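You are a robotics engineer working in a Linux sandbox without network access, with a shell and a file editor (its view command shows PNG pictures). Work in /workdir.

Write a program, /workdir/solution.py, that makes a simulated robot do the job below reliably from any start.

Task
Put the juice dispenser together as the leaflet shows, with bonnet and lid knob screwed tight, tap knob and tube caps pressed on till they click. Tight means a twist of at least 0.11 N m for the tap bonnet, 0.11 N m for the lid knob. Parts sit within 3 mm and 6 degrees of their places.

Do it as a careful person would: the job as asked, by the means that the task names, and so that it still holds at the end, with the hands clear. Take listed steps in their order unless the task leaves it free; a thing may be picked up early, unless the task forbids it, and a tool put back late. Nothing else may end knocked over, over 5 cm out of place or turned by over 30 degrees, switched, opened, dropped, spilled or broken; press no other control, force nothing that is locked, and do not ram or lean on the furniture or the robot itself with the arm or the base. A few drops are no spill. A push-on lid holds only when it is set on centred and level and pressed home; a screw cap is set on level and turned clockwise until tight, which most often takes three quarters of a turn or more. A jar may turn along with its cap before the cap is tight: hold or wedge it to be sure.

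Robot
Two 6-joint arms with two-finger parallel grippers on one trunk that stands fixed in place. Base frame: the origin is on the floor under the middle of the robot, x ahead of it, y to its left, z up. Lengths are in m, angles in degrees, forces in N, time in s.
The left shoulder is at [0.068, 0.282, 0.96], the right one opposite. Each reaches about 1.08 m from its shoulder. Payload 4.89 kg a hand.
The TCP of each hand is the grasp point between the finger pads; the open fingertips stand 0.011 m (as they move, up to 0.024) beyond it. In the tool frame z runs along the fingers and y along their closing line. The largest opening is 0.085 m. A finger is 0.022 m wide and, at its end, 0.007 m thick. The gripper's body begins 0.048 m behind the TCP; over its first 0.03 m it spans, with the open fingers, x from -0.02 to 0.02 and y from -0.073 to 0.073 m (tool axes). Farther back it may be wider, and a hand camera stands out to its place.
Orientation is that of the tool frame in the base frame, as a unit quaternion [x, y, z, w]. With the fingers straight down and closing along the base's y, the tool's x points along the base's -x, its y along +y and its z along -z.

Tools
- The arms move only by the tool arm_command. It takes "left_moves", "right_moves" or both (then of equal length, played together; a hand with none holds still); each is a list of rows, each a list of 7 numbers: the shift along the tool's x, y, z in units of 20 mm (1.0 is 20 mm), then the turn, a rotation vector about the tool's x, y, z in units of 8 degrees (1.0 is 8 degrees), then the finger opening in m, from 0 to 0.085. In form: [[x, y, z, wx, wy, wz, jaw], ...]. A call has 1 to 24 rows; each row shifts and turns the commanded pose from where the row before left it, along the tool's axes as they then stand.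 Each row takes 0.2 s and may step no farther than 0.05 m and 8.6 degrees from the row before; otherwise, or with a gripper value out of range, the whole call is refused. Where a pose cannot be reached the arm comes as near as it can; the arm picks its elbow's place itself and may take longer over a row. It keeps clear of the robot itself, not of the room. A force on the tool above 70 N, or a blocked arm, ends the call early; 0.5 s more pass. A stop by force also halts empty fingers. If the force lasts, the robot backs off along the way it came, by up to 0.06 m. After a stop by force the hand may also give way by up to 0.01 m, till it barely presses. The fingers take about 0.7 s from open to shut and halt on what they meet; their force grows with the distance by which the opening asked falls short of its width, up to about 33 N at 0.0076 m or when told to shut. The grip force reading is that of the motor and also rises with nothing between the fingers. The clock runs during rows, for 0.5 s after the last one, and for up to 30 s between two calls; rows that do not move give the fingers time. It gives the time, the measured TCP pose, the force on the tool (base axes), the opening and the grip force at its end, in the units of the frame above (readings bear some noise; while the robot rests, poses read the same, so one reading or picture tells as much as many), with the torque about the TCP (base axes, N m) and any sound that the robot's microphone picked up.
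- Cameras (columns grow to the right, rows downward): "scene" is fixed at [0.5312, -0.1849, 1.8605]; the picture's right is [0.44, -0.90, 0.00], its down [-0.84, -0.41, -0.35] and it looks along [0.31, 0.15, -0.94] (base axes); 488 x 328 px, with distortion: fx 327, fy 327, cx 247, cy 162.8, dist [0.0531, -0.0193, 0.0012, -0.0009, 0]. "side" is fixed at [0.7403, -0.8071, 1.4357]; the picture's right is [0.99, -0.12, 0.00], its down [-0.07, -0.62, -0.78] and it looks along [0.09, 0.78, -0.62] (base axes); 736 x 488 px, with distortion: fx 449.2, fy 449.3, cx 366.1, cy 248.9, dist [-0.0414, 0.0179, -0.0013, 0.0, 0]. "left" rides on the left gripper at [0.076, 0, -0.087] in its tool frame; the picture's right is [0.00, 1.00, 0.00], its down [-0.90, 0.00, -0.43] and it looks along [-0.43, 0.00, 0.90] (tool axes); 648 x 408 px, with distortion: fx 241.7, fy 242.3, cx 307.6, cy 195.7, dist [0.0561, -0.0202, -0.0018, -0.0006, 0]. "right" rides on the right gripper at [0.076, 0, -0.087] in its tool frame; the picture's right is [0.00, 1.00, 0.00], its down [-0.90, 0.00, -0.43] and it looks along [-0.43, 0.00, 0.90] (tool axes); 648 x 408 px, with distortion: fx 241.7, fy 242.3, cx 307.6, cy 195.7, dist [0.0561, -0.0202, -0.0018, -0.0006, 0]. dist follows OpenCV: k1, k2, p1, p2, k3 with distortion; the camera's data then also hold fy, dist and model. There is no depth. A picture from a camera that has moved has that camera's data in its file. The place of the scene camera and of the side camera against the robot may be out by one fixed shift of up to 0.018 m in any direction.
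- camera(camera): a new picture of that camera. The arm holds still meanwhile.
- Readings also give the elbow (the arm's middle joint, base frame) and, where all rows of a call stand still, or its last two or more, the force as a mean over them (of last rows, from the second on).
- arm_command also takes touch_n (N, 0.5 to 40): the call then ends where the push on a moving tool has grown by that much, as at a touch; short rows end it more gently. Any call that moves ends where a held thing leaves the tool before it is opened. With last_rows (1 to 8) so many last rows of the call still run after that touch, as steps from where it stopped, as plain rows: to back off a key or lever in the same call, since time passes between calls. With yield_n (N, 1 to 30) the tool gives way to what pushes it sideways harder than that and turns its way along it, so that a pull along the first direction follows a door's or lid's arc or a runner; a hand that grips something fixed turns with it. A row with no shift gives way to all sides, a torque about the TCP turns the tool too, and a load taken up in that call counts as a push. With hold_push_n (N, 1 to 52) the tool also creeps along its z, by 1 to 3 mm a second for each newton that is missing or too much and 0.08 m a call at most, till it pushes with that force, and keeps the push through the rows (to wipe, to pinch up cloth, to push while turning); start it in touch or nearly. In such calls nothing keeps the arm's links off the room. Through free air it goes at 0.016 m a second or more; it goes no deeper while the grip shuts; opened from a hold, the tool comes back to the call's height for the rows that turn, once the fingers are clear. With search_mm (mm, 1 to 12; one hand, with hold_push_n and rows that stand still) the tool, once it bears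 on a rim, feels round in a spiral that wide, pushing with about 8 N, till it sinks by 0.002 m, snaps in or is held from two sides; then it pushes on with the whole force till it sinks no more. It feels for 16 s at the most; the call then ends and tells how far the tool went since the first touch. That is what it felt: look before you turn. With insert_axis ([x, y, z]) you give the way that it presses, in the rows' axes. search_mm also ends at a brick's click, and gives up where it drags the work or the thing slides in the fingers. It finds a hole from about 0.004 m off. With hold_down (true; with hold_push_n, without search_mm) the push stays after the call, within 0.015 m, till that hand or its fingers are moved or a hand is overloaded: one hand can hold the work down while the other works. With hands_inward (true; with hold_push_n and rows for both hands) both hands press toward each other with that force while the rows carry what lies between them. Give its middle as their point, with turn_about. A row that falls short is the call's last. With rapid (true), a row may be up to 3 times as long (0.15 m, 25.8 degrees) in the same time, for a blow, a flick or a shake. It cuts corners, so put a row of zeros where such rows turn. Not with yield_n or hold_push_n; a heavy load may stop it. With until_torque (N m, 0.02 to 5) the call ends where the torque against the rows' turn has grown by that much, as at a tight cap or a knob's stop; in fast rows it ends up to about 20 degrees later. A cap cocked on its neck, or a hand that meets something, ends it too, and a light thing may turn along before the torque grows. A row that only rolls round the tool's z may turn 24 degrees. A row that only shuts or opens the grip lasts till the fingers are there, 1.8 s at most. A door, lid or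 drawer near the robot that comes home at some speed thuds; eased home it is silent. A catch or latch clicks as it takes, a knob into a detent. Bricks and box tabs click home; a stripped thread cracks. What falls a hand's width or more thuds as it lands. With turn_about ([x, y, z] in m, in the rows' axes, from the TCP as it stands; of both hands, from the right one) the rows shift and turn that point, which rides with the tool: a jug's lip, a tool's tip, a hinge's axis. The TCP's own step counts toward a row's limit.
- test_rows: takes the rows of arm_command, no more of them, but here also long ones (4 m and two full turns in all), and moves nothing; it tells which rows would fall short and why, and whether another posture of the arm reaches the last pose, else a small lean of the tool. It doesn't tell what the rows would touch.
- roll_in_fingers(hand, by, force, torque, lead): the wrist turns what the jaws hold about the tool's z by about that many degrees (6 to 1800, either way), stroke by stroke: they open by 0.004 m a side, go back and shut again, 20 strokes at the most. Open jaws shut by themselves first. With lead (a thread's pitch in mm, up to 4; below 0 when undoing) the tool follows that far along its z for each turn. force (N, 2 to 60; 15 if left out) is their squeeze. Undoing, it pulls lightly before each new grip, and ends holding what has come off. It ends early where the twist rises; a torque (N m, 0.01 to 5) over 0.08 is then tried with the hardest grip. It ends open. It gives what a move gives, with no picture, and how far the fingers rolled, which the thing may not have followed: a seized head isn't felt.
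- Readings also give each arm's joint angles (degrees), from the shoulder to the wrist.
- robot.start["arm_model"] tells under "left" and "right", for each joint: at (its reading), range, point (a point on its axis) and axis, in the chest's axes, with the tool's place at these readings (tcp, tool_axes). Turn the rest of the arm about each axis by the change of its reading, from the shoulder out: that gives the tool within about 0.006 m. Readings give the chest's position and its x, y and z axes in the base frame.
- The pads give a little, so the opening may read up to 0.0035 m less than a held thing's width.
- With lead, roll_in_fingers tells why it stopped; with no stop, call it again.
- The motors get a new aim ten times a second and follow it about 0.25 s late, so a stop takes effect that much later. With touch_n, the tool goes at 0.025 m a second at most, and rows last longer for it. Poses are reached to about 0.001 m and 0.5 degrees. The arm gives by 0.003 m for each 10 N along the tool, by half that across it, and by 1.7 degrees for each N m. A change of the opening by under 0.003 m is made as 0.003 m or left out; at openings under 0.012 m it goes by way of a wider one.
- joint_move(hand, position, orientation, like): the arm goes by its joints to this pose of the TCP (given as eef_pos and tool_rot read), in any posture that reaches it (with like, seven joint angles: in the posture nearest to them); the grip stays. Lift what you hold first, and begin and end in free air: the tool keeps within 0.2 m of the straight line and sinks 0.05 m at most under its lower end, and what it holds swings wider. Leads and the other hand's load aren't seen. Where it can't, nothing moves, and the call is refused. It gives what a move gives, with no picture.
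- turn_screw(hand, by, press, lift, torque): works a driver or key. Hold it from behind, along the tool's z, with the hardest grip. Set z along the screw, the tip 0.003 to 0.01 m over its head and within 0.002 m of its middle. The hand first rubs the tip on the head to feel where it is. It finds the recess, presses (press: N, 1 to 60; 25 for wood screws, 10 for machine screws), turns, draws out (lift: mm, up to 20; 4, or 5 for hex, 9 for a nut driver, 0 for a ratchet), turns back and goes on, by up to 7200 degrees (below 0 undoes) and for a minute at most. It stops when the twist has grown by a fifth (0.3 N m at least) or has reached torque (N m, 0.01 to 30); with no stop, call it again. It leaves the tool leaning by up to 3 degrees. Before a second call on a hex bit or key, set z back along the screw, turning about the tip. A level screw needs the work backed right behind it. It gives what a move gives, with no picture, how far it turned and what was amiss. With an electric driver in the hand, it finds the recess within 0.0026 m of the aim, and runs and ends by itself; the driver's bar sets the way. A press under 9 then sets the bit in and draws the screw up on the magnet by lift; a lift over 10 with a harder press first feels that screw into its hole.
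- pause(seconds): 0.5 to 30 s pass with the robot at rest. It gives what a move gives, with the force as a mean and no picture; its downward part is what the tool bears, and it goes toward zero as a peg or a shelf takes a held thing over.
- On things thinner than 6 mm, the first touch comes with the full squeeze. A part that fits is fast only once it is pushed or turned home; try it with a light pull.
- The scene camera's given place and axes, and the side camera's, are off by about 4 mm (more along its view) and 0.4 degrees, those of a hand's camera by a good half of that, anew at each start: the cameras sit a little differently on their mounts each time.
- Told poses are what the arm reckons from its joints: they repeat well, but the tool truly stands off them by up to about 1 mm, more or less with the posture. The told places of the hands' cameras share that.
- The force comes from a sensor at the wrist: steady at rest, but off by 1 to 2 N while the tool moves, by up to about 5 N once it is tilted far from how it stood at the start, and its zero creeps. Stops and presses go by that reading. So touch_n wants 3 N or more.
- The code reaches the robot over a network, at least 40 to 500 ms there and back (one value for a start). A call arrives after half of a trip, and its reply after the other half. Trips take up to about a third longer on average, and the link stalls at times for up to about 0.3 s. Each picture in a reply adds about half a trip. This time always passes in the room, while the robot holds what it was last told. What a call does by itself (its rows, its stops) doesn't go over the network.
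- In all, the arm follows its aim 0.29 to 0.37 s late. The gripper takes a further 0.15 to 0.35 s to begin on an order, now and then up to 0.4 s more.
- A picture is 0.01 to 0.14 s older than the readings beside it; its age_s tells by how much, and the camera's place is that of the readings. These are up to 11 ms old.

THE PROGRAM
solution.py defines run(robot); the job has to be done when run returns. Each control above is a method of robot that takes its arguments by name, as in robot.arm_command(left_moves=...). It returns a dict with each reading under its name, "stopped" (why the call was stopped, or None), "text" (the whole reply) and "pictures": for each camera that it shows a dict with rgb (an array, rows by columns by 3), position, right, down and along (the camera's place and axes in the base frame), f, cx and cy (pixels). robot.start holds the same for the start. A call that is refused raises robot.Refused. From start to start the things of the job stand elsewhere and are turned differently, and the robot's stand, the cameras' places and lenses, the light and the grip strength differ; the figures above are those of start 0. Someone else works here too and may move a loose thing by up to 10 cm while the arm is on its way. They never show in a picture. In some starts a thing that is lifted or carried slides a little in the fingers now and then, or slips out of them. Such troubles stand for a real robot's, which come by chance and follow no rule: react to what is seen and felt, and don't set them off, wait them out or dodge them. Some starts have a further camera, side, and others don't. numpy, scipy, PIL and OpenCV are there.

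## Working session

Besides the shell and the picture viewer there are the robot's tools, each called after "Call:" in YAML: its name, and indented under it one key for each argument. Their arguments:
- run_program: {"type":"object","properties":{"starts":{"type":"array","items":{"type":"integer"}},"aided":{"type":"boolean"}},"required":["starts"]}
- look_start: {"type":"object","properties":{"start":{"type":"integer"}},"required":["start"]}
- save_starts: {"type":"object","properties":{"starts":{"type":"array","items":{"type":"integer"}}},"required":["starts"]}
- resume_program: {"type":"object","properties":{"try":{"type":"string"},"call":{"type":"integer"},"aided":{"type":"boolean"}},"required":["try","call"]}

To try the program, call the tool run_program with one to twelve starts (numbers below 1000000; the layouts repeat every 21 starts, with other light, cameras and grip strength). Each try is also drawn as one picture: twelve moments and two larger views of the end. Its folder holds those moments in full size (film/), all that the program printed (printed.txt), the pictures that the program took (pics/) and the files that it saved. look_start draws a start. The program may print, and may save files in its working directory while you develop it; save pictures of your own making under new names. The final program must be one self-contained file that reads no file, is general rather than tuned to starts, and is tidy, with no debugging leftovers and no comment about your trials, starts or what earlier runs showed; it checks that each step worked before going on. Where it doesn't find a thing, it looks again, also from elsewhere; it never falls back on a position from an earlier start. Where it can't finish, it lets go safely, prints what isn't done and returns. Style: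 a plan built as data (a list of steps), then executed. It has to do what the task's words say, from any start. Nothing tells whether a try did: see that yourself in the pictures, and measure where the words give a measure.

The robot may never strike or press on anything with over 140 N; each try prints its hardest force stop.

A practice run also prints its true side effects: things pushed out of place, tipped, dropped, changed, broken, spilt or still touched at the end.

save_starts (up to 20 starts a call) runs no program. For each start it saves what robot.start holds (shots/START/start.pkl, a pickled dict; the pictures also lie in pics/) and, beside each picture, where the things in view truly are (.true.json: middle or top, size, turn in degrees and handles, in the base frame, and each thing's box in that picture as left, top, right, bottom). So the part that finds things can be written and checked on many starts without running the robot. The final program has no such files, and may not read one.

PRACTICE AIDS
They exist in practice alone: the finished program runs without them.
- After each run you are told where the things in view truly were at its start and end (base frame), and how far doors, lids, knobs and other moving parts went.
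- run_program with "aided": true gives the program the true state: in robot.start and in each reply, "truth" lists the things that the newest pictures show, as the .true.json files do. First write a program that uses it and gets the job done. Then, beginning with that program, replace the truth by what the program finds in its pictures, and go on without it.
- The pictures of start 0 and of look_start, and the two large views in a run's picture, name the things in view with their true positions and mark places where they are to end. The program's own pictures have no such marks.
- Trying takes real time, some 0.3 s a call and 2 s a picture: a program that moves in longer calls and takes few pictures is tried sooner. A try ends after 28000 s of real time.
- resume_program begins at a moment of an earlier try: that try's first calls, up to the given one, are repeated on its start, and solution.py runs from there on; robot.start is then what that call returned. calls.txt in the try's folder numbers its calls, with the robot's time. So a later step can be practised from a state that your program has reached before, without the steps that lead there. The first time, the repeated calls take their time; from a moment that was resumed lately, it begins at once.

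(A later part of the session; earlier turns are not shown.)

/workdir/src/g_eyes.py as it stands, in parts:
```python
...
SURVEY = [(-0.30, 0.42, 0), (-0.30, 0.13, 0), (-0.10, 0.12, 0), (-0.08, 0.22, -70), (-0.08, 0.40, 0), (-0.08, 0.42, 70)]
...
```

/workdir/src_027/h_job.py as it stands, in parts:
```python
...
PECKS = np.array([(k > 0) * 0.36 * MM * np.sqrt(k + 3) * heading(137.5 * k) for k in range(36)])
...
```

```bash
cd /workdir; cat > lg.sh <<'EOF'
#!/bin/bash
for s in "$@"; do echo "== $s"; grep -E "TROUBLE|SKIPPED|CRASH|INSPECT|lying|standing|UNKNOWN|thud|STOP|SURVEY .+|PECKS .* (False|[0-9][0-9] )" runs/$s/log.txt | cut -c1-${W:-210}; done
EOF
chmod +x lg.sh; ./lg.sh 027_start98 027_start100 027_start106
```

```text
== 027_start98
[3 p1 5]     watch UNKNOWN 0 []
[91 p22 170]     STOP stopped in row 5 (left hand): the held thing left the tool; the commanded pose i
[91 p22 170] TROUBLE in send the bonnet slipped out of the fingers support 0.76 ([0.836, 0.025, 0.803], 0)
[93 p23 174]     watch UNKNOWN 12 ['stand 0.94', 'lid 0.95']
[132 p35 224]     standing bonnet 0.78 err [-0.1  0.9 -0.1] tilt 0.0/0
[145 p38 265]     lying bonnet: m0.86 e147 err [ 0.   0.4 -0.1] tilt 0.3/0 | m0.47 e44 err [-0.5  0.3  0.1] tilt 179.7/0 | m0.30 e-0 err [-37.3 -19.8  19.4] tilt 24.5/0
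[145 p38 265]   INSPECT bonnet at [0.69  0.121 0.74 ]: m0.86 e147 err [ 0.   0.4 -0. ] tilt 0.0/0
[191 p45 366] TROUBLE in pick the pan slipped out of the fingers support 0.84 ([0.71, -0.174, 0.75], 0)
[192 p45 367]     STOP stopped in row 1 (left hand): the held thing left the tool; the commanded pose i
[192 p45 367] TROUBLE in clear_hands the left arm met something on its way support 0.84 ([0.71, -0.174, 0.75], 0)
[194 p46 371]     watch UNKNOWN 14 ['pan 0.72', 'stand 0.95']
[233 p58 422]     standing pan 0.77 err [ 1.8 -0.8 -0.1] yaw 0.2 tilt 0.0/0
[247 p61 469]     lying pan: m0.38 e34 err [ 12.5 -14.8  -0.3] yaw 2.6 tilt 0.2/0 | m0.40 e24 err [ 1.9 -1.2 -0.1] yaw 69.4 tilt 179.6/0 | m0.35 e12 err [8.  0.6 5.8] yaw 51.3 tilt 179.9/0
[247 p61 469]   INSPECT pan at [ 0.712 -0.175  0.74 ]: m0.38 e34 err [ 12.5 -14.8  -0.1] yaw 2.6 tilt 0.0/0
[247 p61 469]     lying pan: m0.77 e230 err [ 1.9 -0.8 -0.4] yaw 0.2 tilt 0.8/0 | m0.74 e136 err [ 2.  -1.1 -0.5] yaw 48.8 tilt 178.6/0 | m0.52 e101 err [ 5.2 -6.  10.6] yaw 3.2 tilt 2.6/0
[247 p61 469]   INSPECT pan at [ 0.779 -0.313  0.738]: m0.00 e0 err [  69.4 -139.8   -1.7] yaw 51.9 tilt 2.6/0
[262 p64 537]     lying pan: m0.33 e3 err [ 72.6 345.8  43. ] yaw -78.7 tilt 152.1/0 | m0.29 e-2 err [151.6 270.7  18.5] yaw -40.9 tilt 92.5/0 | m0.26 e-6 err [117.4 301.8  -0.7] yaw -40.7 tilt 176.6/0
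[262 p64 537]   INSPECT pan at [0.824 0.127 0.752]: m0.33 e3 err [ 72.6 345.8  43. ] yaw -78.7 tilt 152.1/0
[275 p67 577]     lying pan: m0.20 e-11 err [-98.9 519.8  26.5] yaw -17.4 tilt 65.2/0 | m0.23 e-18 err [  8.3 401.7  29.6] yaw 49.9 tilt 90.1/0 | m0.11 e-23 err [-81.3 531.7   6.6] yaw -45.6 tilt 170.8/0
[275 p67 577]   INSPECT pan at [0.697 0.26  0.74 ]: m0.20 e-11 err [-98.9 519.8  26.5] yaw -17.4 tilt 65.2/0
[289 p70 617]     lying pan: m0.29 e-3 err [-91.7 296.1  51.7] yaw 43.2 tilt 89.9/0 | m0.26 e-12 err [-97.  304.2  29.7] yaw -42.7 tilt 90.3/0 | m0.18 e-19 err [-75.3 214.3  31.3] yaw 47.3 tilt 23.8/0
[289 p70 617]   INSPECT pan at [0.564 0.132 0.74 ]: m0.29 e-3 err [-91.7 296.1  51.7] yaw 43.2 tilt 89.9/0
[303 p73 660]     lying pan: m0.21 e-7 err [-82.8 116.2  17.1] yaw -28.2 tilt 168.0/0 | m0.19 e-8 err [-106.6  105.6   31.3] yaw -39.6 tilt 67.0/0 | m0.06 e-9 err [ 1.7 95.8 51.2] yaw 52.2 tilt 114.8/0
[303 p73 660]   INSPECT pan at [ 0.692 -0.     0.74 ]: m0.21 e-7 err [-82.8 116.2  17.1] yaw -28.2 tilt 168.0/0
[303 p73 660] TROUBLE in survey the pan is not to be seen support 0.84 ([0.71, -0.174, 0.75], 0)
[305 p74 669]     watch UNKNOWN 13 ['stand 0.95', 'lid 0.96']
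[342 p86 717]     standing pan 0.79 err [ 1.9 -0.5 -0.1] yaw 0.3 tilt 0.0/0
[357 p89 767]     lying pan: m0.59 e75 err [ 0.6  0.3 -0.2] yaw -0.3 tilt 179.4/0 | m0.42 e49 err [ 0.9  0.6 -0.2] yaw 0.1 tilt 0.2/0 | m0.32 e7 err [-12.4   5.1   5.5] yaw 0.4 tilt 0.7/0
[357 p89 767]   INSPECT pan at [ 0.712 -0.175  0.74 ]: m0.59 e75 err [ 0.6  0.3 -0.1] yaw -40.0 tilt 180.0/0
[357 p89 767] SURVEY pan err [ 0.6  0.3 -0.1] yaw -40.0 tilt 180.0/0
[389 p95 845]     lying pan: m0.22 e-21 err [ 93.4 -26.1 -17.8] yaw 11.1 tilt 155.8/90 | m0.21 e-22 err [ 95.2 -38.6 -17.6] yaw 12.2 tilt 155.4/90 | m0.22 e-26 err [ 93.6 -34.5 -17.4] yaw 11.7 tilt 23.9/90
[389 p95 845]   INSPECT pan at [ 0.758 -0.45   0.79 ]: m0.47 e60 err [ 1.3 -0.6 -0.1] yaw 0.9 tilt 90.0/90
[420 p101 918]     lying pan: m0.79 e108 err [0.3 0.  0.4] yaw 1.1 tilt 179.4/180 | m0.55 e92 err [0.3 0.  0.4] yaw 0.3 tilt 0.7/180 | m0.46 e34 err [-20.3   0.3   0.2] yaw 49.4 tilt 179.4/180
[420 p101 918]   INSPECT pan at [ 0.759 -0.479  0.74 ]: m0.79 e108 err [ 0.3  0.  -0.1] yaw -89.0 tilt 180.0/180
[436 p104 963]     STOP stopped in row 4 (right hand): the held thing left the tool; the commanded pose 
[436 p104 963] TROUBLE in send the pan slipped out of the fingers support 0.79 ([0.84, -0.133, 0.75], 0)
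[436 p104 963] SKIPPED place the pan {'name': 'drip pan', 'centre': [0.84, -0.133, 0.75], 'size': [0.1, 0.056, 0.02], 'yaw': -104.0, 'tilt': 0, 'foot_top_z': [0.74, 0.76]}
[440 p105 970]     watch UNKNOWN 13 ['lid knob 0.26', 'stand 0.95']
[478 p117 1018]     standing lid knob 0.83 err [ 1.2 -0.1  0.5] tilt 0.0/0
[493 p120 1069]     lying lid knob: m0.74 e84 err [0.2 1.  0.8] tilt 0.8/0 | m0.24 e-11 err [-19.7 -95.9   4. ] tilt 96.9/0 | m0.24 e-11 err [-39.7 -92.2   3.9] tilt 95.2/0
[493 p120 1069]   INSPECT lid knob at [ 0.808 -0.209  0.74 ]: m0.74 e85 err [0.2 1.  0.5] tilt 0.0/0
[783 p153 1566] TROUBLE in pick the ice tube slid in the fingers support 0.73 ([1.008, 0.469, 0.796], 0)
[785 p154 1570]     watch UNKNOWN 10 ['stand 0.83', 'ice tube 0.94']
[974 p187 1867]   PECKS infuser cap False 12 2.9! 2.7! 2.9! 2.9! 3.0! 2.9! 2.7! 2.8! 2.7! 3.0! 2.8! 3.0!
[1015 p188 1914]   PECKS infuser cap False 12 2.8! 3.0! 2.9! 2.9! 2.9! 2.8! 2.7! 2.8! 2.7! 2.8! 2.8! 2.7!
[1056 p189 1962]   PECKS infuser cap False 12 2.7! 2.7! 2.7! 2.8! 2.7! 2.6! 2.8! 2.8! 2.6! 2.5! 2.7! 2.8!
[1056 p189 1962] TROUBLE in place the infuser cap does not enter its seat support 0.79 ([0.697, 0.164, 1.022], 0)
[1064 p190 1986]     watch UNKNOWN 7 ['lid 0.96', 'infuser cap 0.96']
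== 027_start100
[3 p1 4]     watch UNKNOWN 0 []
[269 p48 515] TROUBLE in spot the tap knob is not where it was support 0.05 ([0.651, -0.304, 0.753], 0)
[271 p49 520]     watch UNKNOWN 9 ['tap knob 0.21', 'stand 0.81']
[310 p61 575]     standing tap knob 0.78 err [ 0.9 -0.5 -0.2] tilt 0.0/0
[325 p64 640]     lying tap knob: m0.32 e3 err [ 8.3 -5.5  4.8] tilt 1.8/0 | m0.28 e-3 err [-21.   13.2   0.5] tilt 95.7/0 | m0.26 e-7 err [ 9.9 -5.7  5.7] tilt 97.9/0
[325 p64 640]   INSPECT tap knob at [ 0.652 -0.304  0.74 ]: m0.32 e3 err [ 8.3 -5.5 -0.1] tilt 0.0/0
[325 p64 640]     lying tap knob: m0.79 e84 err [ 0.9 -0.3 -0.4] tilt 1.6/0 | m0.45 e40 err [ 0.6 -1.7 10.9] tilt 91.2/0 | m0.43 e30 err [ 3.2 -2.5 -0.2] tilt 93.0/0
[340 p67 687]     lying tap knob: m0.05 e-6 err [137.6 116.8 191. ] tilt 23.4/0 | m0.17 e-10 err [132.  117.6 190.5] tilt 98.7/0
[340 p67 687]   INSPECT tap knob at [ 0.692 -0.124  0.916]: m0.05 e-6 err [137.6 116.8 191. ] tilt 23.4/0
[340 p67 687]   INSPECT tap knob at [ 0.687 -0.124  0.74 ]: m0.00 e0 err [ 35.5 180.1  -0.2] tilt 0.0/0
[353 p70 733]     lying tap knob: m0.02 e-32 err [187.6 -58.5  15.1] tilt 155.6/0 | m0.10 e-33 err [150.2 -11.8  12.8] tilt 100.6/0 | m0.08 e-34 err [149.9 -10.1  12.9] tilt 101.1/0
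[353 p70 733]   INSPECT tap knob at [ 0.783 -0.28   0.74 ]: m0.02 e-32 err [187.6 -58.5  15.1] tilt 155.6/0
[365 p73 773]     lying tap knob: m0.21 e-16 err [258.7 146.3   1.8] tilt 21.1/0 | m0.12 e-30 err [236.6  46.    8.1] tilt 23.9/0 | m0.11 e-34 err [249.9  74.5   3.4] tilt 155.1/0
[365 p73 773]   INSPECT tap knob at [ 0.939 -0.184  0.74 ]: m0.21 e-16 err [258.7 146.3   1.8] tilt 21.1/0
[379 p76 822]     lying tap knob: m0.00 e0 err [138.1 178.5  -0.1] tilt 180.0/0 | m0.00 e0 err [140.1 178.5  -0.1] tilt 180.0/0 | m0.08 e-25 err [257.3 329.7   3. ] tilt 156.0/0
[379 p76 822]   INSPECT tap knob at [ 0.843 -0.028  0.74 ]: m0.00 e0 err [138.1 178.5  -0.1] tilt 180.0/0
[379 p76 822] TROUBLE in survey the tap knob is not to be seen support 0.05 ([0.651, -0.304, 0.753], 0)
[381 p77 829]     watch UNKNOWN 8 ['lid 0.91', 'stand 0.94']
[418 p89 882]     standing tap knob 0.79 err [ 0.9 -0.1 -0.2] tilt 0.0/0
[433 p92 946]     lying tap knob: m0.25 e-8 err [-12.9  11.7   8.5] tilt 24.6/0 | m0.24 e-10 err [-11.6  11.8  11.3] tilt 75.1/0 | m0.23 e-12 err [-21.   13.3   1.1] tilt 98.3/0
[433 p92 946]   INSPECT tap knob at [ 0.652 -0.304  0.74 ]: m0.25 e-8 err [-12.9  11.7   8.5] tilt 24.6/0
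[433 p92 946]     lying tap knob: m0.83 e109 err [ 0.8  0.2 -0.9] tilt 1.6/0 | m0.48 e47 err [ 2.5  0.5 11.3] tilt 97.7/0 | m0.48 e43 err [2.4 2.3 0.2] tilt 91.5/0
[448 p95 989]     lying tap knob: 
[448 p95 989]   INSPECT tap knob at [ 0.692 -0.124  0.916]: m0.09 e-38 err [ 40.6 180.2 175.9] tilt 0.7/0
[448 p95 989]   INSPECT tap knob at [ 0.686 -0.124  0.74 ]: m0.00 e0 err [ 35.4 180.2  -0.2] tilt 0.0/0
[461 p98 1036]     lying tap knob: m0.02 e-27 err [211.  -70.6   3. ] tilt 156.4/0 | m0.02 e-32 err [187.6 -58.3  15.1] tilt 155.8/0 | m0.08 e-34 err [149.6 -10.6  13.1] tilt 100.7/0
[461 p98 1036]   INSPECT tap knob at [ 0.782 -0.281  0.74 ]: m0.02 e-27 err [211.  -70.6   3. ] tilt 156.4/0
[473 p101 1075]     lying tap knob: m0.15 e-30 err [273.9 211.8  15.2] tilt 126.2/0 | m0.13 e-31 err [249.5  77.5   3.1] tilt 154.2/0 | m0.14 e-32 err [253.1 120.4  12.1] tilt 73.3/0
[473 p101 1075]   INSPECT tap knob at [ 0.939 -0.185  0.74 ]: m0.15 e-30 err [273.9 211.8  15.2] tilt 126.2/0
[487 p104 1123]     lying tap knob: m0.00 e0 err [136.2 178.2  -0.1] tilt 180.0/0 | m0.00 e0 err [138.2 178.2  -0.1] tilt 180.0/0 | m0.07 e-25 err [257.2 329.3   3. ] tilt 156.2/0
[487 p104 1123]   INSPECT tap knob at [ 0.843 -0.028  0.74 ]: m0.00 e0 err [136.2 178.2  -0.1] tilt 180.0/0
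[487 p104 1123] TROUBLE in survey the tap knob is not to be seen support 0.05 ([0.651, -0.304, 0.753], 0)
[489 p105 1129]     watch UNKNOWN 8 ['lid 0.90', 'stand 0.94']
[526 p117 1182]     standing tap knob 0.76 err [ 0.7  0.  -0.2] tilt 0.0/0
[541 p120 1245]     lying tap knob: m0.31 e2 err [0.1 0.5 6.7] tilt 98.0/0 | m0.25 e-7 err [10.4 -5.9  5.7] tilt 99.6/0 | m0.26 e-8 err [-22.2  14.5   8.1] tilt 22.9/0
[541 p120 1245]   INSPECT tap knob at [ 0.652 -0.304  0.74 ]: m0.31 e2 err [0.1 0.5 6.7] tilt 98.0/0
[541 p120 1245]     lying tap knob: m0.80 e101 err [ 0.5  0.3 -1.1] tilt 1.3/0 | m0.48 e48 err [ 5.1 -2.9  1.1] tilt 99.2/0 | m0.47 e44 err [ 3.5 -1.  10.1] tilt 99.5/0
[556 p123 1287]     lying tap knob: m0.08 e-21 err [  2.6 269.7 184.7] tilt 23.9/0 | m0.10 e-35 err [  1.2 141.8 191.2] tilt 158.2/0
[556 p123 1287]   INSPECT tap knob at [ 0.692 -0.124  0.916]: m0.08 e-21 err [  2.6 269.7 184.7] tilt 23.9/0
[556 p123 1287]   INSPECT tap knob at [ 0.687 -0.124  0.74 ]: m0.00 e0 err [ 35.7 180.3  -0.2] tilt 0.0/0
[569 p126 1334]     lying tap knob: m0.03 e-28 err [215.  -62.7   2.9] tilt 156.9/0 | m0.02 e-32 err [187.  -60.8  15.5] tilt 155.8/0 | m0.08 e-34 err [149.5 -10.6  13.6] tilt 101.3/0
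[569 p126 1334]   INSPECT tap knob at [ 0.782 -0.281  0.74 ]: m0.03 e-28 err [215.  -62.7   2.9] tilt 156.9/0
[581 p129 1372]     lying tap knob: m0.18 e-20 err [258.8 143.4   1.7] tilt 22.2/0 | m0.12 e-35 err [253.6 122.7  11.5] tilt 73.6/0 | m0.10 e-36 err [249.9  71.8   3.1] tilt 156.1/0
[581 p129 1372]   INSPECT tap knob at [ 0.939 -0.185  0.74 ]: m0.18 e-20 err [258.8 143.4   1.7] tilt 22.2/0
[595 p132 1421]     lying tap knob: m0.00 e0 err [138.6 176.1  -0.1] tilt 180.0/0 | m0.00 e0 err [134.6 176.1  -0.1] tilt 180.0/0 | m0.10 e-26 err [270.  320.7   1.6] tilt 102.9/0
[595 p132 1421]   INSPECT tap knob at [ 0.844 -0.028  0.74 ]: m0.00 e0 err [138.6 176.1  -0.1] tilt 180.0/0
[595 p132 1421] TROUBLE in survey the tap knob is not to be seen support 0.05 ([0.651, -0.304, 0.753], 0)
[595 p132 1421] SKIPPED place the tap knob {'name': 'tap knob', 'centre': [0.651, -0.304, 0.753], 'size': [0.025, 0.025, 0.026], 'yaw': -101.0, 'tilt': 0, 'foot_top_z': [0.74, 0.766]}
[597 p133 1427]     watch UNKNOWN 8 ['lid 0.90', 'stand 0.95']
== 027_start106
[3 p1 4]     watch UNKNOWN 0 []
[360 p57 673]     STOP stopped in row 5 (right hand): the held thing left the tool; the commanded pose 
[360 p57 673] TROUBLE in send the ice tube slipped out of the fingers support 0.88 ([0.886, 0.001, 0.76], 90)
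[362 p58 678]     watch UNKNOWN 7 ['infuser 0.94', 'stand 0.98']
[401 p70 736]     standing ice tube 0.08 err [-237.1 -821.8   36. ] tilt 0.0/90
[401 p70 736]     lying ice tube: m0.69 e120 err [ 1.   1.8 -0.3] tilt 89.5/90 | m0.55 e64 err [ -52.6 -237.4   38.5] tilt 82.6/90 | m0.48 e56 err [-107.6 -389.1    5.7] tilt 86.2/90
[416 p73 823]     lying ice tube: m0.44 e29 err [-1.3 -1.6 -0.1] tilt 90.1/90 | m0.00 e0 err [   0.  -116.2   44.7] tilt 156.0/90 | m0.00 e0 err [  -2.  -136.2   44.7] tilt 156.0/90
[416 p73 823]   INSPECT ice tube at [ 0.916 -0.045  0.759]: m0.44 e29 err [-1.3 -1.6 -0.2] tilt 90.0/90
[431 p76 875]     lying ice tube: m0.49 e39 err [ -53.6 -316.9   52.5] tilt 66.9/90 | m0.46 e37 err [ -55.5 -325.4   51.3] tilt 82.3/90 | m0.42 e22 err [ -57.6 -287.4   70.2] tilt 24.3/90
[431 p76 875]   INSPECT ice tube at [ 0.847 -0.181  0.791]: m0.49 e39 err [ -53.6 -316.9   52.5] tilt 66.9/90
[444 p79 926]     lying ice tube: m0.00 e0 err [-128.6 -521.1   32.3] tilt 180.0/90 | m0.00 e0 err [-136.6 -519.1   38.3] tilt 180.0/90 | m0.00 e0 err [-144.6 -519.1   44.3] tilt 180.0/90
[444 p79 926]   INSPECT ice tube at [ 0.768 -0.442  0.762]: m0.00 e0 err [-128.6 -521.1   36. ] tilt 180.0/90
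[458 p82 978]     lying ice tube: m0.37 e14 err [-175.6 -360.5   14.7] tilt 81.8/90 | m0.37 e14 err [-201.3 -360.1   27.5] tilt 74.5/90 | m0.36 e13 err [-203.1 -360.3   21.8] tilt 74.3/90
[458 p82 978]   INSPECT ice tube at [ 0.669 -0.421  0.761]: m0.37 e14 err [-175.6 -360.5   14.7] tilt 81.8/90
[469 p85 1000]     lying ice tube: m0.47 e40 err [-143.9 -399.6  123.9] tilt 66.8/90 | m0.43 e27 err [-139.9 -249.8  118.5] tilt 75.4/90 | m0.34 e8 err [-182.3 -361.8  123.5] tilt 81.6/90
[469 p85 1000]   INSPECT ice tube at [ 0.712 -0.262  0.856]: m0.47 e40 err [-143.9 -399.6  123.9] tilt 66.8/90
[482 p88 1042]     lying ice tube: m0.58 e49 err [ -67.1 -345.8   12.8] tilt 89.2/90 | m0.42 e21 err [ -32.4 -298.6   19.3] tilt 75.6/90 | m0.43 e19 err [ -31.3 -264.8   39.8] tilt 154.9/90
[482 p88 1042]   INSPECT ice tube at [ 0.846 -0.254  0.74 ]: m0.58 e49 err [ -67.1 -345.8   12.8] tilt 89.2/90
[482 p88 1042] SURVEY ice tube err [ -67.1 -345.8   12.8] tilt 89.2/90
[482 p88 1042] TROUBLE in set_aside no hand can get at the ice tube support 0.88 ([0.89, 0.062, 0.76], 90)
[484 p89 1048]     watch UNKNOWN 8 ['lid 0.99', 'ice tube 0.99']
[521 p101 1104]     standing ice tube 0.08 err [-195.1  317.4   36. ] tilt 0.0/90
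[521 p101 1104]     lying ice tube: m0.70 e111 err [0.4 1.4 0.5] tilt 89.5/90 | m0.48 e37 err [-236.2 -248.    18.6] tilt 84.8/90 | m0.47 e34 err [-242.2 -247.    39. ] tilt 85.0/90
[534 p104 1182]     lying ice tube: m0.34 e8 err [ 6.1 -0.7  7.9] tilt 82.3/90 | m0.20 e-6 err [ 34.4 -10.3  51.2] tilt 156.2/90 | m0.20 e-7 err [46.1 15.3 39.8] tilt 155.7/90
[534 p104 1182]   INSPECT ice tube at [0.913 0.012 0.76 ]: m0.55 e52 err [ 0.8  1.2 -0.2] tilt 90.0/90
[534 p104 1182] SURVEY ice tube err [ 0.8  1.2 -0.2] tilt 90.0/90
[567 p110 1277]     lying ice tube: m0.43 e24 err [ 2.2 -1.1 -0.1] tilt 179.4/180 | m0.24 e-4 err [-28.6 -69.4   9.2] tilt 156.7/180 | m0.24 e-8 err [-40.6  88.9  15.1] tilt 156.0/180
[567 p110 1277]   INSPECT ice tube at [0.726 0.066 0.74 ]: m0.43 e24 err [ 2.2 -1.1  0. ] tilt 180.0/180
[603 p117 1380]     lying ice tube: m0.34 e7 err [-3.3 -2.5 -0.4] tilt 89.9/90 | m0.00 e0 err [ 20.3 -20.8  39.2] tilt 156.0/90 | m0.00 e0 err [  4.3 -36.8  36. ] tilt 180.0/90
[603 p117 1380]   INSPECT ice tube at [0.66  0.141 0.76 ]: m0.41 e22 err [-0.7 -0.2 -0.2] tilt 90.0/90
[603 p117 1380] TROUBLE in set_aside the ice tube did not stay where it was put support 0.87 ([0.693, 0.095, 0.76], 90)
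[606 p118 1389]     watch UNKNOWN 7 ['lid 0.99', 'stand 0.99']
[643 p130 1443]     standing ice tube 0.07 err [  32.7 -926.6   36. ] tilt 0.0/90
[643 p130 1443]     lying ice tube: m0.52 e53 err [-20.8  13.3  18.3] tilt 85.6/90 | m0.50 e48 err [-23.7   1.5  37.3] tilt 86.2/90 | m0.48 e43 err [-4.1 -1.7  0.3] tilt 90.0/90
[657 p133 1521]     lying ice tube: m0.35 e9 err [-2.5 -1.2  8. ] tilt 88.8/90 | m0.31 e2 err [-34.9 -82.7  33.7] tilt 82.2/90 | m0.00 e0 err [-12.8 -50.7  56.3] tilt 180.0/90
[657 p133 1521]   INSPECT ice tube at [0.727 0.097 0.774]: m0.35 e9 err [-2.5 -1.2  8. ] tilt 88.8/90
[672 p136 1578]     lying ice tube: m0.48 e17 err [  29.6 -377.8   49.9] tilt 156.4/90 | m0.40 e4 err [ -51.2 -377.8   46.9] tilt 179.1/90 | m0.39 e4 err [ -31.7 -387.8   49.1] tilt 156.4/90
[672 p136 1578]   INSPECT ice tube at [ 0.63  -0.412  0.764]: m0.48 e17 err [  29.6 -377.8   49.9] tilt 156.4/90
[687 p139 1637]     lying ice tube: m0.37 e15 err [ 3.   1.7 -0.5] tilt 90.5/90 | m0.00 e0 err [  4.3 -36.8  36. ] tilt 180.0/90 | m0.00 e0 err [ 16.3 -24.8  39.2] tilt 156.0/90
[687 p139 1637]   INSPECT ice tube at [0.66  0.141 0.76 ]: m0.42 e24 err [-1.  -0.4 -0.2] tilt 90.0/90
[699 p142 1664]     lying ice tube: m0.38 e18 err [  55.1 -282.   117.5] tilt 74.7/90 | m0.35 e7 err [  57.  -426.4  136.3] tilt 82.0/90 | m0.32 e3 err [  57.  -450.3  129. ] tilt 82.2/90
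[699 p142 1664]   INSPECT ice tube at [ 0.712 -0.261  0.856]: m0.38 e18 err [  55.1 -282.   117.5] tilt 74.7/90
[712 p145 1706]     lying ice tube: m0.47 e28 err [ 136.3 -361.9    6.3] tilt 82.0/90 | m0.49 e27 err [ 130.5 -376.3   10.8] tilt 89.5/90 | m0.44 e23 err [ 129.4 -377.8    6.5] tilt 89.7/90
[712 p145 1706]   INSPECT ice tube at [ 0.846 -0.254  0.74 ]: m0.47 e28 err [ 136.3 -361.9    6.3] tilt 82.0/90
[725 p148 1747]     lying ice tube: m0.35 e9 err [  17.5 -222.3   21.2] tilt 75.1/90 | m0.35 e8 err [  15.8 -234.7   25.5] tilt 75.1/90 | m0.33 e4 err [  23.3 -151.5   51.1] tilt 155.8/90
[725 p148 1747]   INSPECT ice tube at [ 0.745 -0.101  0.74 ]: m0.35 e9 err [  17.5 -222.3   21.2] tilt 75.1/90
[740 p151 1795]     lying ice tube: m0.39 e23 err [ -58.3 -228.8   34. ] tilt 66.8/90 | m0.36 e14 err [ -62.  -264.3   26.9] tilt 66.4/90 | m0.35 e13 err [ -59.8 -257.8   33.1] tilt 67.0/90
[740 p151 1795]   INSPECT ice tube at [ 0.591 -0.202  0.74 ]: m0.39 e23 err [ -58.3 -228.8   34. ] tilt 66.8/90
[753 p154 1838]     lying ice tube: m0.37 e16 err [ -53.7 -385.9   15.3] tilt 75.8/90 | m0.39 e14 err [  63.7 -373.2    7.4] tilt 81.7/90 | m0.39 e13 err [  73.1 -370.4    7. ] tilt 82.0/90
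[753 p154 1838]   INSPECT ice tube at [ 0.692 -0.356  0.74 ]: m0.37 e16 err [ -53.7 -385.9   15.3] tilt 75.8/90
[753 p154 1838] SURVEY ice tube err [  29.6 -377.8   49.9] tilt 156.4/90
[753 p154 1838] TROUBLE in set_aside no hand can get at the ice tube support 0.87 ([0.693, 0.095, 0.76], 90)
[753 p154 1838] SKIPPED place the ice tube {'name': 'ice tube', 'centre': [0.693, 0.095, 0.76], 'size': [0.04, 0.04, 0.112], 'yaw': -147.0, 'tilt': 90, 'foot_top_z': [0.739, 0.781]}
[755 p155 1845]     watch UNKNOWN 7 ['lid 0.99', 'infuser 0.99']
```

```bash
cd /workdir && ls && wc -l src/*.py
```

```text
__pycache__
build.sh
bundle.py
dev.py
ed.py
fd1.py
fh.py
fitdim.py
geo.py
lay.py
lg.sh
lib0.py
mkmed.py
mock.py
mont.py
ortho.py
pics
runs
shots
show.py
solution.py
src
src_025
src_027
src_old
start0
t1.py
t10.py
t11.py
t12.py
t2.py
t3.py
t4.py
t5.py
t6.py
t7.py
t8.py
t9.py
t9b.py
v
   179 src/a_core.py
   184 src/b_shapes.py
   280 src/c_vision.py
   190 src/c_wfind.py
   257 src/d_motion.py
   113 src/e_grasps.py
   268 src/f_plan.py
   227 src/g_eyes.py
   334 src/h_job.py
    19 src/x_dev.py
    46 src/y_data.py
    36 src/y_drop.py
   113 src/y_exp.py
    18 src/y_servo.py
    98 src/z_log.py
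    18 src/z_run.py
  2380 total
```

```bash
cd /workdir && cat src/g_eyes.py
```

```text
# ---------------------------------------------------------------- keeping track of things

# Where each hand looks from: x and y in the table's frame (y toward its own side), and its turn.
SURVEY = [(-0.30, 0.42, 0), (-0.30, 0.13, 0), (-0.10, 0.12, 0), (-0.08, 0.22, -70), (-0.08, 0.40, 0), (-0.08, 0.42, 70)]
BIG_PARTS = ["stand", "tank", "lid"]
SMALL_PARTS = ["ice tube", "pan", "grate", "infuser", "ice cap", "infuser cap", "tap knob", "lid knob", "bonnet",
               "plunger"]
# What a fallen part may lie on: the table, the stand's plate, the grate.
FLOORS = (0.0, 0.012, 0.032)
# How far a part may be off where it is thought to be: shifts (mm), tilts and turn.
LOOSE = (8, 8, 0, 0, 0, 6)
JUST_SET = (0.6, 0.6, 5, 6, 6, 0.6)
PLAY = {"stand": (8, 8, 0, 0, 0, 0.1), "pan": (1, 1, 0, 0, 0, 0.5), "tank": (0.3, 0.3, 0, 0, 0, 5),
        "plunger": (0.7, 0.7, 0, 0.5, 0.5, 0), "ice tube": (0.7, 0.7, 0, 1, 1, 0),
        "infuser": (0.7, 0.7, 0, 1, 1, 0), "lid": (1.5, 1.5, 0, 0, 0, 0)}
# How well the pictures have to bear out a part for it to count as found, and for a hunt to end at once.
FOUND, CERTAIN = 0.42, 0.55


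def least_support(name):
    """The clear tank shows only faint edges, also when it is on the stand."""
    return 0.23 if name in ("stand", "tank") else FOUND


class Eyes:
    """Keeps the room's model true to what the cameras show."""

    def __init__(self, robot, room, arms, planner):
        self.robot, self.room, self.arms, self.planner = robot, room, arms, planner
        self.surveys = 0
        self.last_seen = {}
        self.overviews = []

    # ---- the whole table

    def watch(self):
        """Notes from overhead whether a loose thing has left the place where it is thought to be."""
        now = View(self.robot.camera(camera="scene")["pictures"]["scene"])
        for arm in self.arms:
            now.hide(arm.balls([arm.pose], OPEN, bool(arm.load))[0] + (0, 0, 0, 0.03))
        for name, pose in self.room.without(*self.room.hosts).items():
            earlier = [view for view, things in self.overviews if name in things and norm(things[name].p - pose.p) < 0.005]
            likeness = [now.likeness(view, pose @ hull(name)) for view in earlier]
            if max(filter(None, likeness), default=1.0) < 0.45:
                self.room.known = False
        self.overviews.append((now, dict(self.room.things)))

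    def stand_back(self):
        for arm in self.arms:
            arm.park()
        self.watch()

    def sweep(self, arm):
        """Views of the arm's half of the table, from a little elsewhere each time."""
        table, shots = self.room.table, []
        arm.set_jaw(OPEN)
        for x, y, yaw in SURVEY:
            at = table @ (x, y * arm.side, 0.29) + min(self.surveys, 1) * 0.05 * heading(140 * self.surveys)
            across = heading(bearing(at - arm_base(arm.side)) - 90)
            poses = [Pose(at + rise * UP, rot(lean * across) @ tool_rot(table.yaw + yaw * arm.side))
                     for rise in (0, 0.05) for lean in range(0, 50, 4)]
            usable = arm.reaches(poses, 0.015) & (arm.gaps(poses) > 0.025)
            if usable.any() and arm.route(poses[usable.argmax()]):
                arm.travel(poses[usable.argmax()])
                shots.append((arm.picture(), arm.pose))
        if not shots:
            raise Trouble(f"the {arm.name} hand cannot look over the table")
        arm.mount = arm.mount or camera_mount([picture for picture, _ in shots], arm.pose)
        return [View(picture, tool, OPEN, arm.mount) for picture, tool in shots]

    def survey(self, doubted=None):
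        """Looks over the whole table and finds all that is not yet built in; a doubted part, from close by."""
        room, pictures = self.room, self.robot.start["pictures"]
        overviews = [View(pictures["scene"])] + [View(pictures[arm.name], arm.first) for arm in self.arms]
        room.table = room.table or find_table(overviews)
        self.stand_back()
        scene = self.overviews[-1][0]
        if not self.surveys:
            room.table = find_table(overviews + [scene])
        views = [view for arm in self.arms for view in self.sweep(arm)]
        if not self.surveys:
            room.table = find_table(views + overviews + [scene])
            room.things["leaflet"] = find_leaflet(views + [scene], room.table)
        self.surveys += 1
        self.last_seen.update(room.things)
        loose = [name for name in BIG_PARTS + SMALL_PARTS if name not in room.hosts]
        room.things = room.without(*set(loose) - set(room.hosts.values()))
        chart, missing = Chart(views, room, room.table, TABLE_HALF + 0.03, {}), []
        for name in loose:
            finds = [chart.judge(name, self.last_seen[name])] if name in self.last_seen else []
            finds += [chart.standing(name)] if name in BIG_PARTS or not finds else []
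            best = max(finds, key=lambda find: find.merit)
            if best.merit > FOUND and (name != doubted or name in BIG_PARTS):
                room.move(name, best.pose)
            else:
                missing.append(name)
        for name in missing:
            room.move(name, self.hunt(name, views))
        self.overviews = [(scene, dict(room.things))]
        room.known = True

    # ---- a part that has fallen or gone

    def guesses(self, name, views):
        """Where the part may be, the likeliest first."""
        room = self.room
        seats = [self.planner.seat(name)] if SEATS[name].host in ("stand", *room.hosts) else []
        last = [self.last_seen[name]] if name in self.last_seen else []
        yield from (seat for seat, pose in product(seats, last) if norm(seat.p - pose.p) < 0.03)
        chart = Chart(views, room, room.table, TABLE_HALF + 0.03, dict(room.things))
        yield from (find.pose for find in [chart.standing(name)] if find.merit > CERTAIN)
        yield from (find.pose for find in chart.lying(name, FLOORS, 14)[:6] if find.merit > FOUND)
        yield from last + seats
        yield from (Pose(room.things["stand"] @ (0.13 * heading(angle))) for angle in range(0, 360, 90))

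    def hunt(self, name, views):
        """The pose of a part that may lie anywhere and anyhow."""
        finds, tried = [], []
        for guess in self.guesses(name, views) if name in SEATS else ():
            if all(norm(guess.p - other) > 0.07 for other in tried):
                tried.append(guess.p)
                finds.append(self.inspect(name, guess))
                if finds[-1].merit > CERTAIN:
                    break
        if not any(find.merit > FOUND for find in finds):
            raise Trouble(f"the {name} is not to be seen")
        return max(finds, key=lambda find: find.merit).pose

    def close_views(self, name):
        """Views of a part from close by and from up to three sides."""
        place, others = self.room.things[name] @ middle(name), self.room.without(name)
        turns = [tool_rot(yaw, lean) for yaw in range(0, 360, 30) for lean in (-15, 0, 15, 35)]
        poses = [Pose(place - distance * R[:, 2], R) for distance in (0.07, 0.1, 0.14, 0.2) for R in turns]
        options = []
        for arm in self.arms:
            free = arm.reaches(poses, 0.015) & (arm.ball_gaps(poses, OPEN).min(1) > 0.015)
            options += [(arm, pose, pose @ CAMERA - place) for pose in compress(poses, free)
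                        if unhidden(place[None], pose @ CAMERA, others)[0]]
        costs, views = np.array([8 * norm(eye) + eye[2] / norm(eye) for _, _, eye in options]), []
        for _ in range(min(len(options), 8)):
            arm, pose, eye = options[costs.argmin()]
            costs += [6 * max(eye @ other / norm(eye) / norm(other) - 0.4, 0) ** 2 for _, _, other in options]
            if len(views) < 3 and arm.route(pose):
                arm.travel(pose)
                arm.set_jaw(OPEN)
                views.append(arm.look())
        return views

    def inspect(self, name, guess):
        """The best find of a part round about a guess, however it lies there."""
        room = self.room
        with room.imagined():
            room.things[name] = guess
            views = self.close_views(name)
        if not views:
            return Find(guess, 0.0, 0.0)
        level = heights(name, guess)[0]
        floors = [floor for floor in np.arange(-2, 3) * 0.006 if level + floor > TABLE_Z - 0.004]
        chart = Chart(views, room, Pose((*(guess @ middle(name))[:2], level)), (0.1, 0.1), room.without(name))
        best = max([chart.judge(name, guess, 3, 3), *chart.lying(name, floors, 24)], key=lambda find: find.evidence)
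        return replace(best, pose=settled(name, best.pose))

    # ---- what is before the hand

    def spot(self, view, name, freedom):
        """Finds a part, with all that sits on it, near where it is thought to be. Tells how far off that was."""
        before, support = self.room.things[name], 0.0
        freedom = np.multiply(freedom, (1, 1, 1, 1, 1, turnable(name, before)))
        sights = self.room.sights(name, before, [view])
        if sights:
            pose, support = refit(before, sights, freedom, shift_grid(freedom[:3], max(0.6, freedom[0] / 10)),
                                  turn_grid(freedom[3:], (3, 3, 0.7)))
        if support < least_support(name):
            raise Trouble(f"the {name} is not where it was")
        self.room.move(name, pose)
        return norm(pose.p - before.p)

    def locate(self, view, name):
        """Finds a loose part, or a built-in one by way of all the parts under it. Tells how far the lowest was off."""
        room = self.room
        if name not in room.hosts:
            return self.spot(view, name, PLAY[name] if name == "stand" and "tank" in room.hosts else LOOSE)
        off = self.locate(view, room.hosts[name])
        room.move(name, upright(*self.planner.seat(name).p, room.things[name].yaw))
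        self.spot(view, name, PLAY[name])
        return off

    def spot_load(self, arm, view):
        """Finds the held part between the fingers. Tells how far it has slid, and how far it has tilted."""
        name, view, down = arm.load, view.from_hand(), -UP @ arm.pose.R
        pinch = Pose((0, 0, 0.012))
        sights = [(view, placed(pinch.inv() @ arm.in_hand, seen_outline(name, arm.in_hand, view, {})))]
        slides = np.arange(-2 * MM, standoff(name, Pose()) - 0.025, 0.6 * MM)[:, None] * down
        roll = 12 if name == "tap knob" else 0 if is_round(name) else 2.5
        sway = 2 if roll else 0.3
        pose, support = refit(pinch, sights, (0.3, 0.1, 0.3, sway, sway, 0.1 if is_round(name) else 1),
                              slides, turn_grid((roll, 24, 0), (max(roll / 5, 0.5), 2, 1)))
        if support < least_support(name):
            raise Trouble(f"the {name} does not sit right in the fingers")
        arm.in_hand = pose @ pinch.inv() @ arm.in_hand
        self.room.things[name] = arm.pose @ arm.in_hand
        return (pose.p - pinch.p) @ down, norm(rotvec(pose.R))

    def seated(self, name, screwed=False):
        """Whether a part was last seen in its seat. If so, it counts as built in from now on."""
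        room, seat = self.room, SEATS[name]
        pose, home = room.things[name], self.planner.seat(name)
        off, proud = home.inv() @ pose, heights(name, pose)[1] - heights(name, home)[1]
        room.hosts.pop(name, None)
        if (norm(off.p[:2]) < 4 * MM and off.tilt < 12 and (is_round(name) or abs(wrap(off.yaw, 180)) < 6)
                and proud < (4.5 if screwed else seat.loose + min(8, 0.7 * seat.entry)) * MM):
            room.things[name] = upright(*home.p, pose.yaw).raised(np.clip(off.p[2], 0, (not screwed) * seat.loose * MM))
            room.hosts[name] = seat.host
        return name in room.hosts

    def check_seat(self, arm, name, screwed=False):
        """Makes sure that a part sits in its seat. Tells where it is."""
        view = arm.look()
        self.locate(view, "tank" if "tank" in self.room.hosts else "stand")
        self.room.hosts.pop(name, None)
        self.spot(view, name, JUST_SET)
        place = self.room.things[name] @ middle(name)
        if not self.seated(name, screwed):
            raise Trouble(f"the {name} does not sit in its place")
        return place
```

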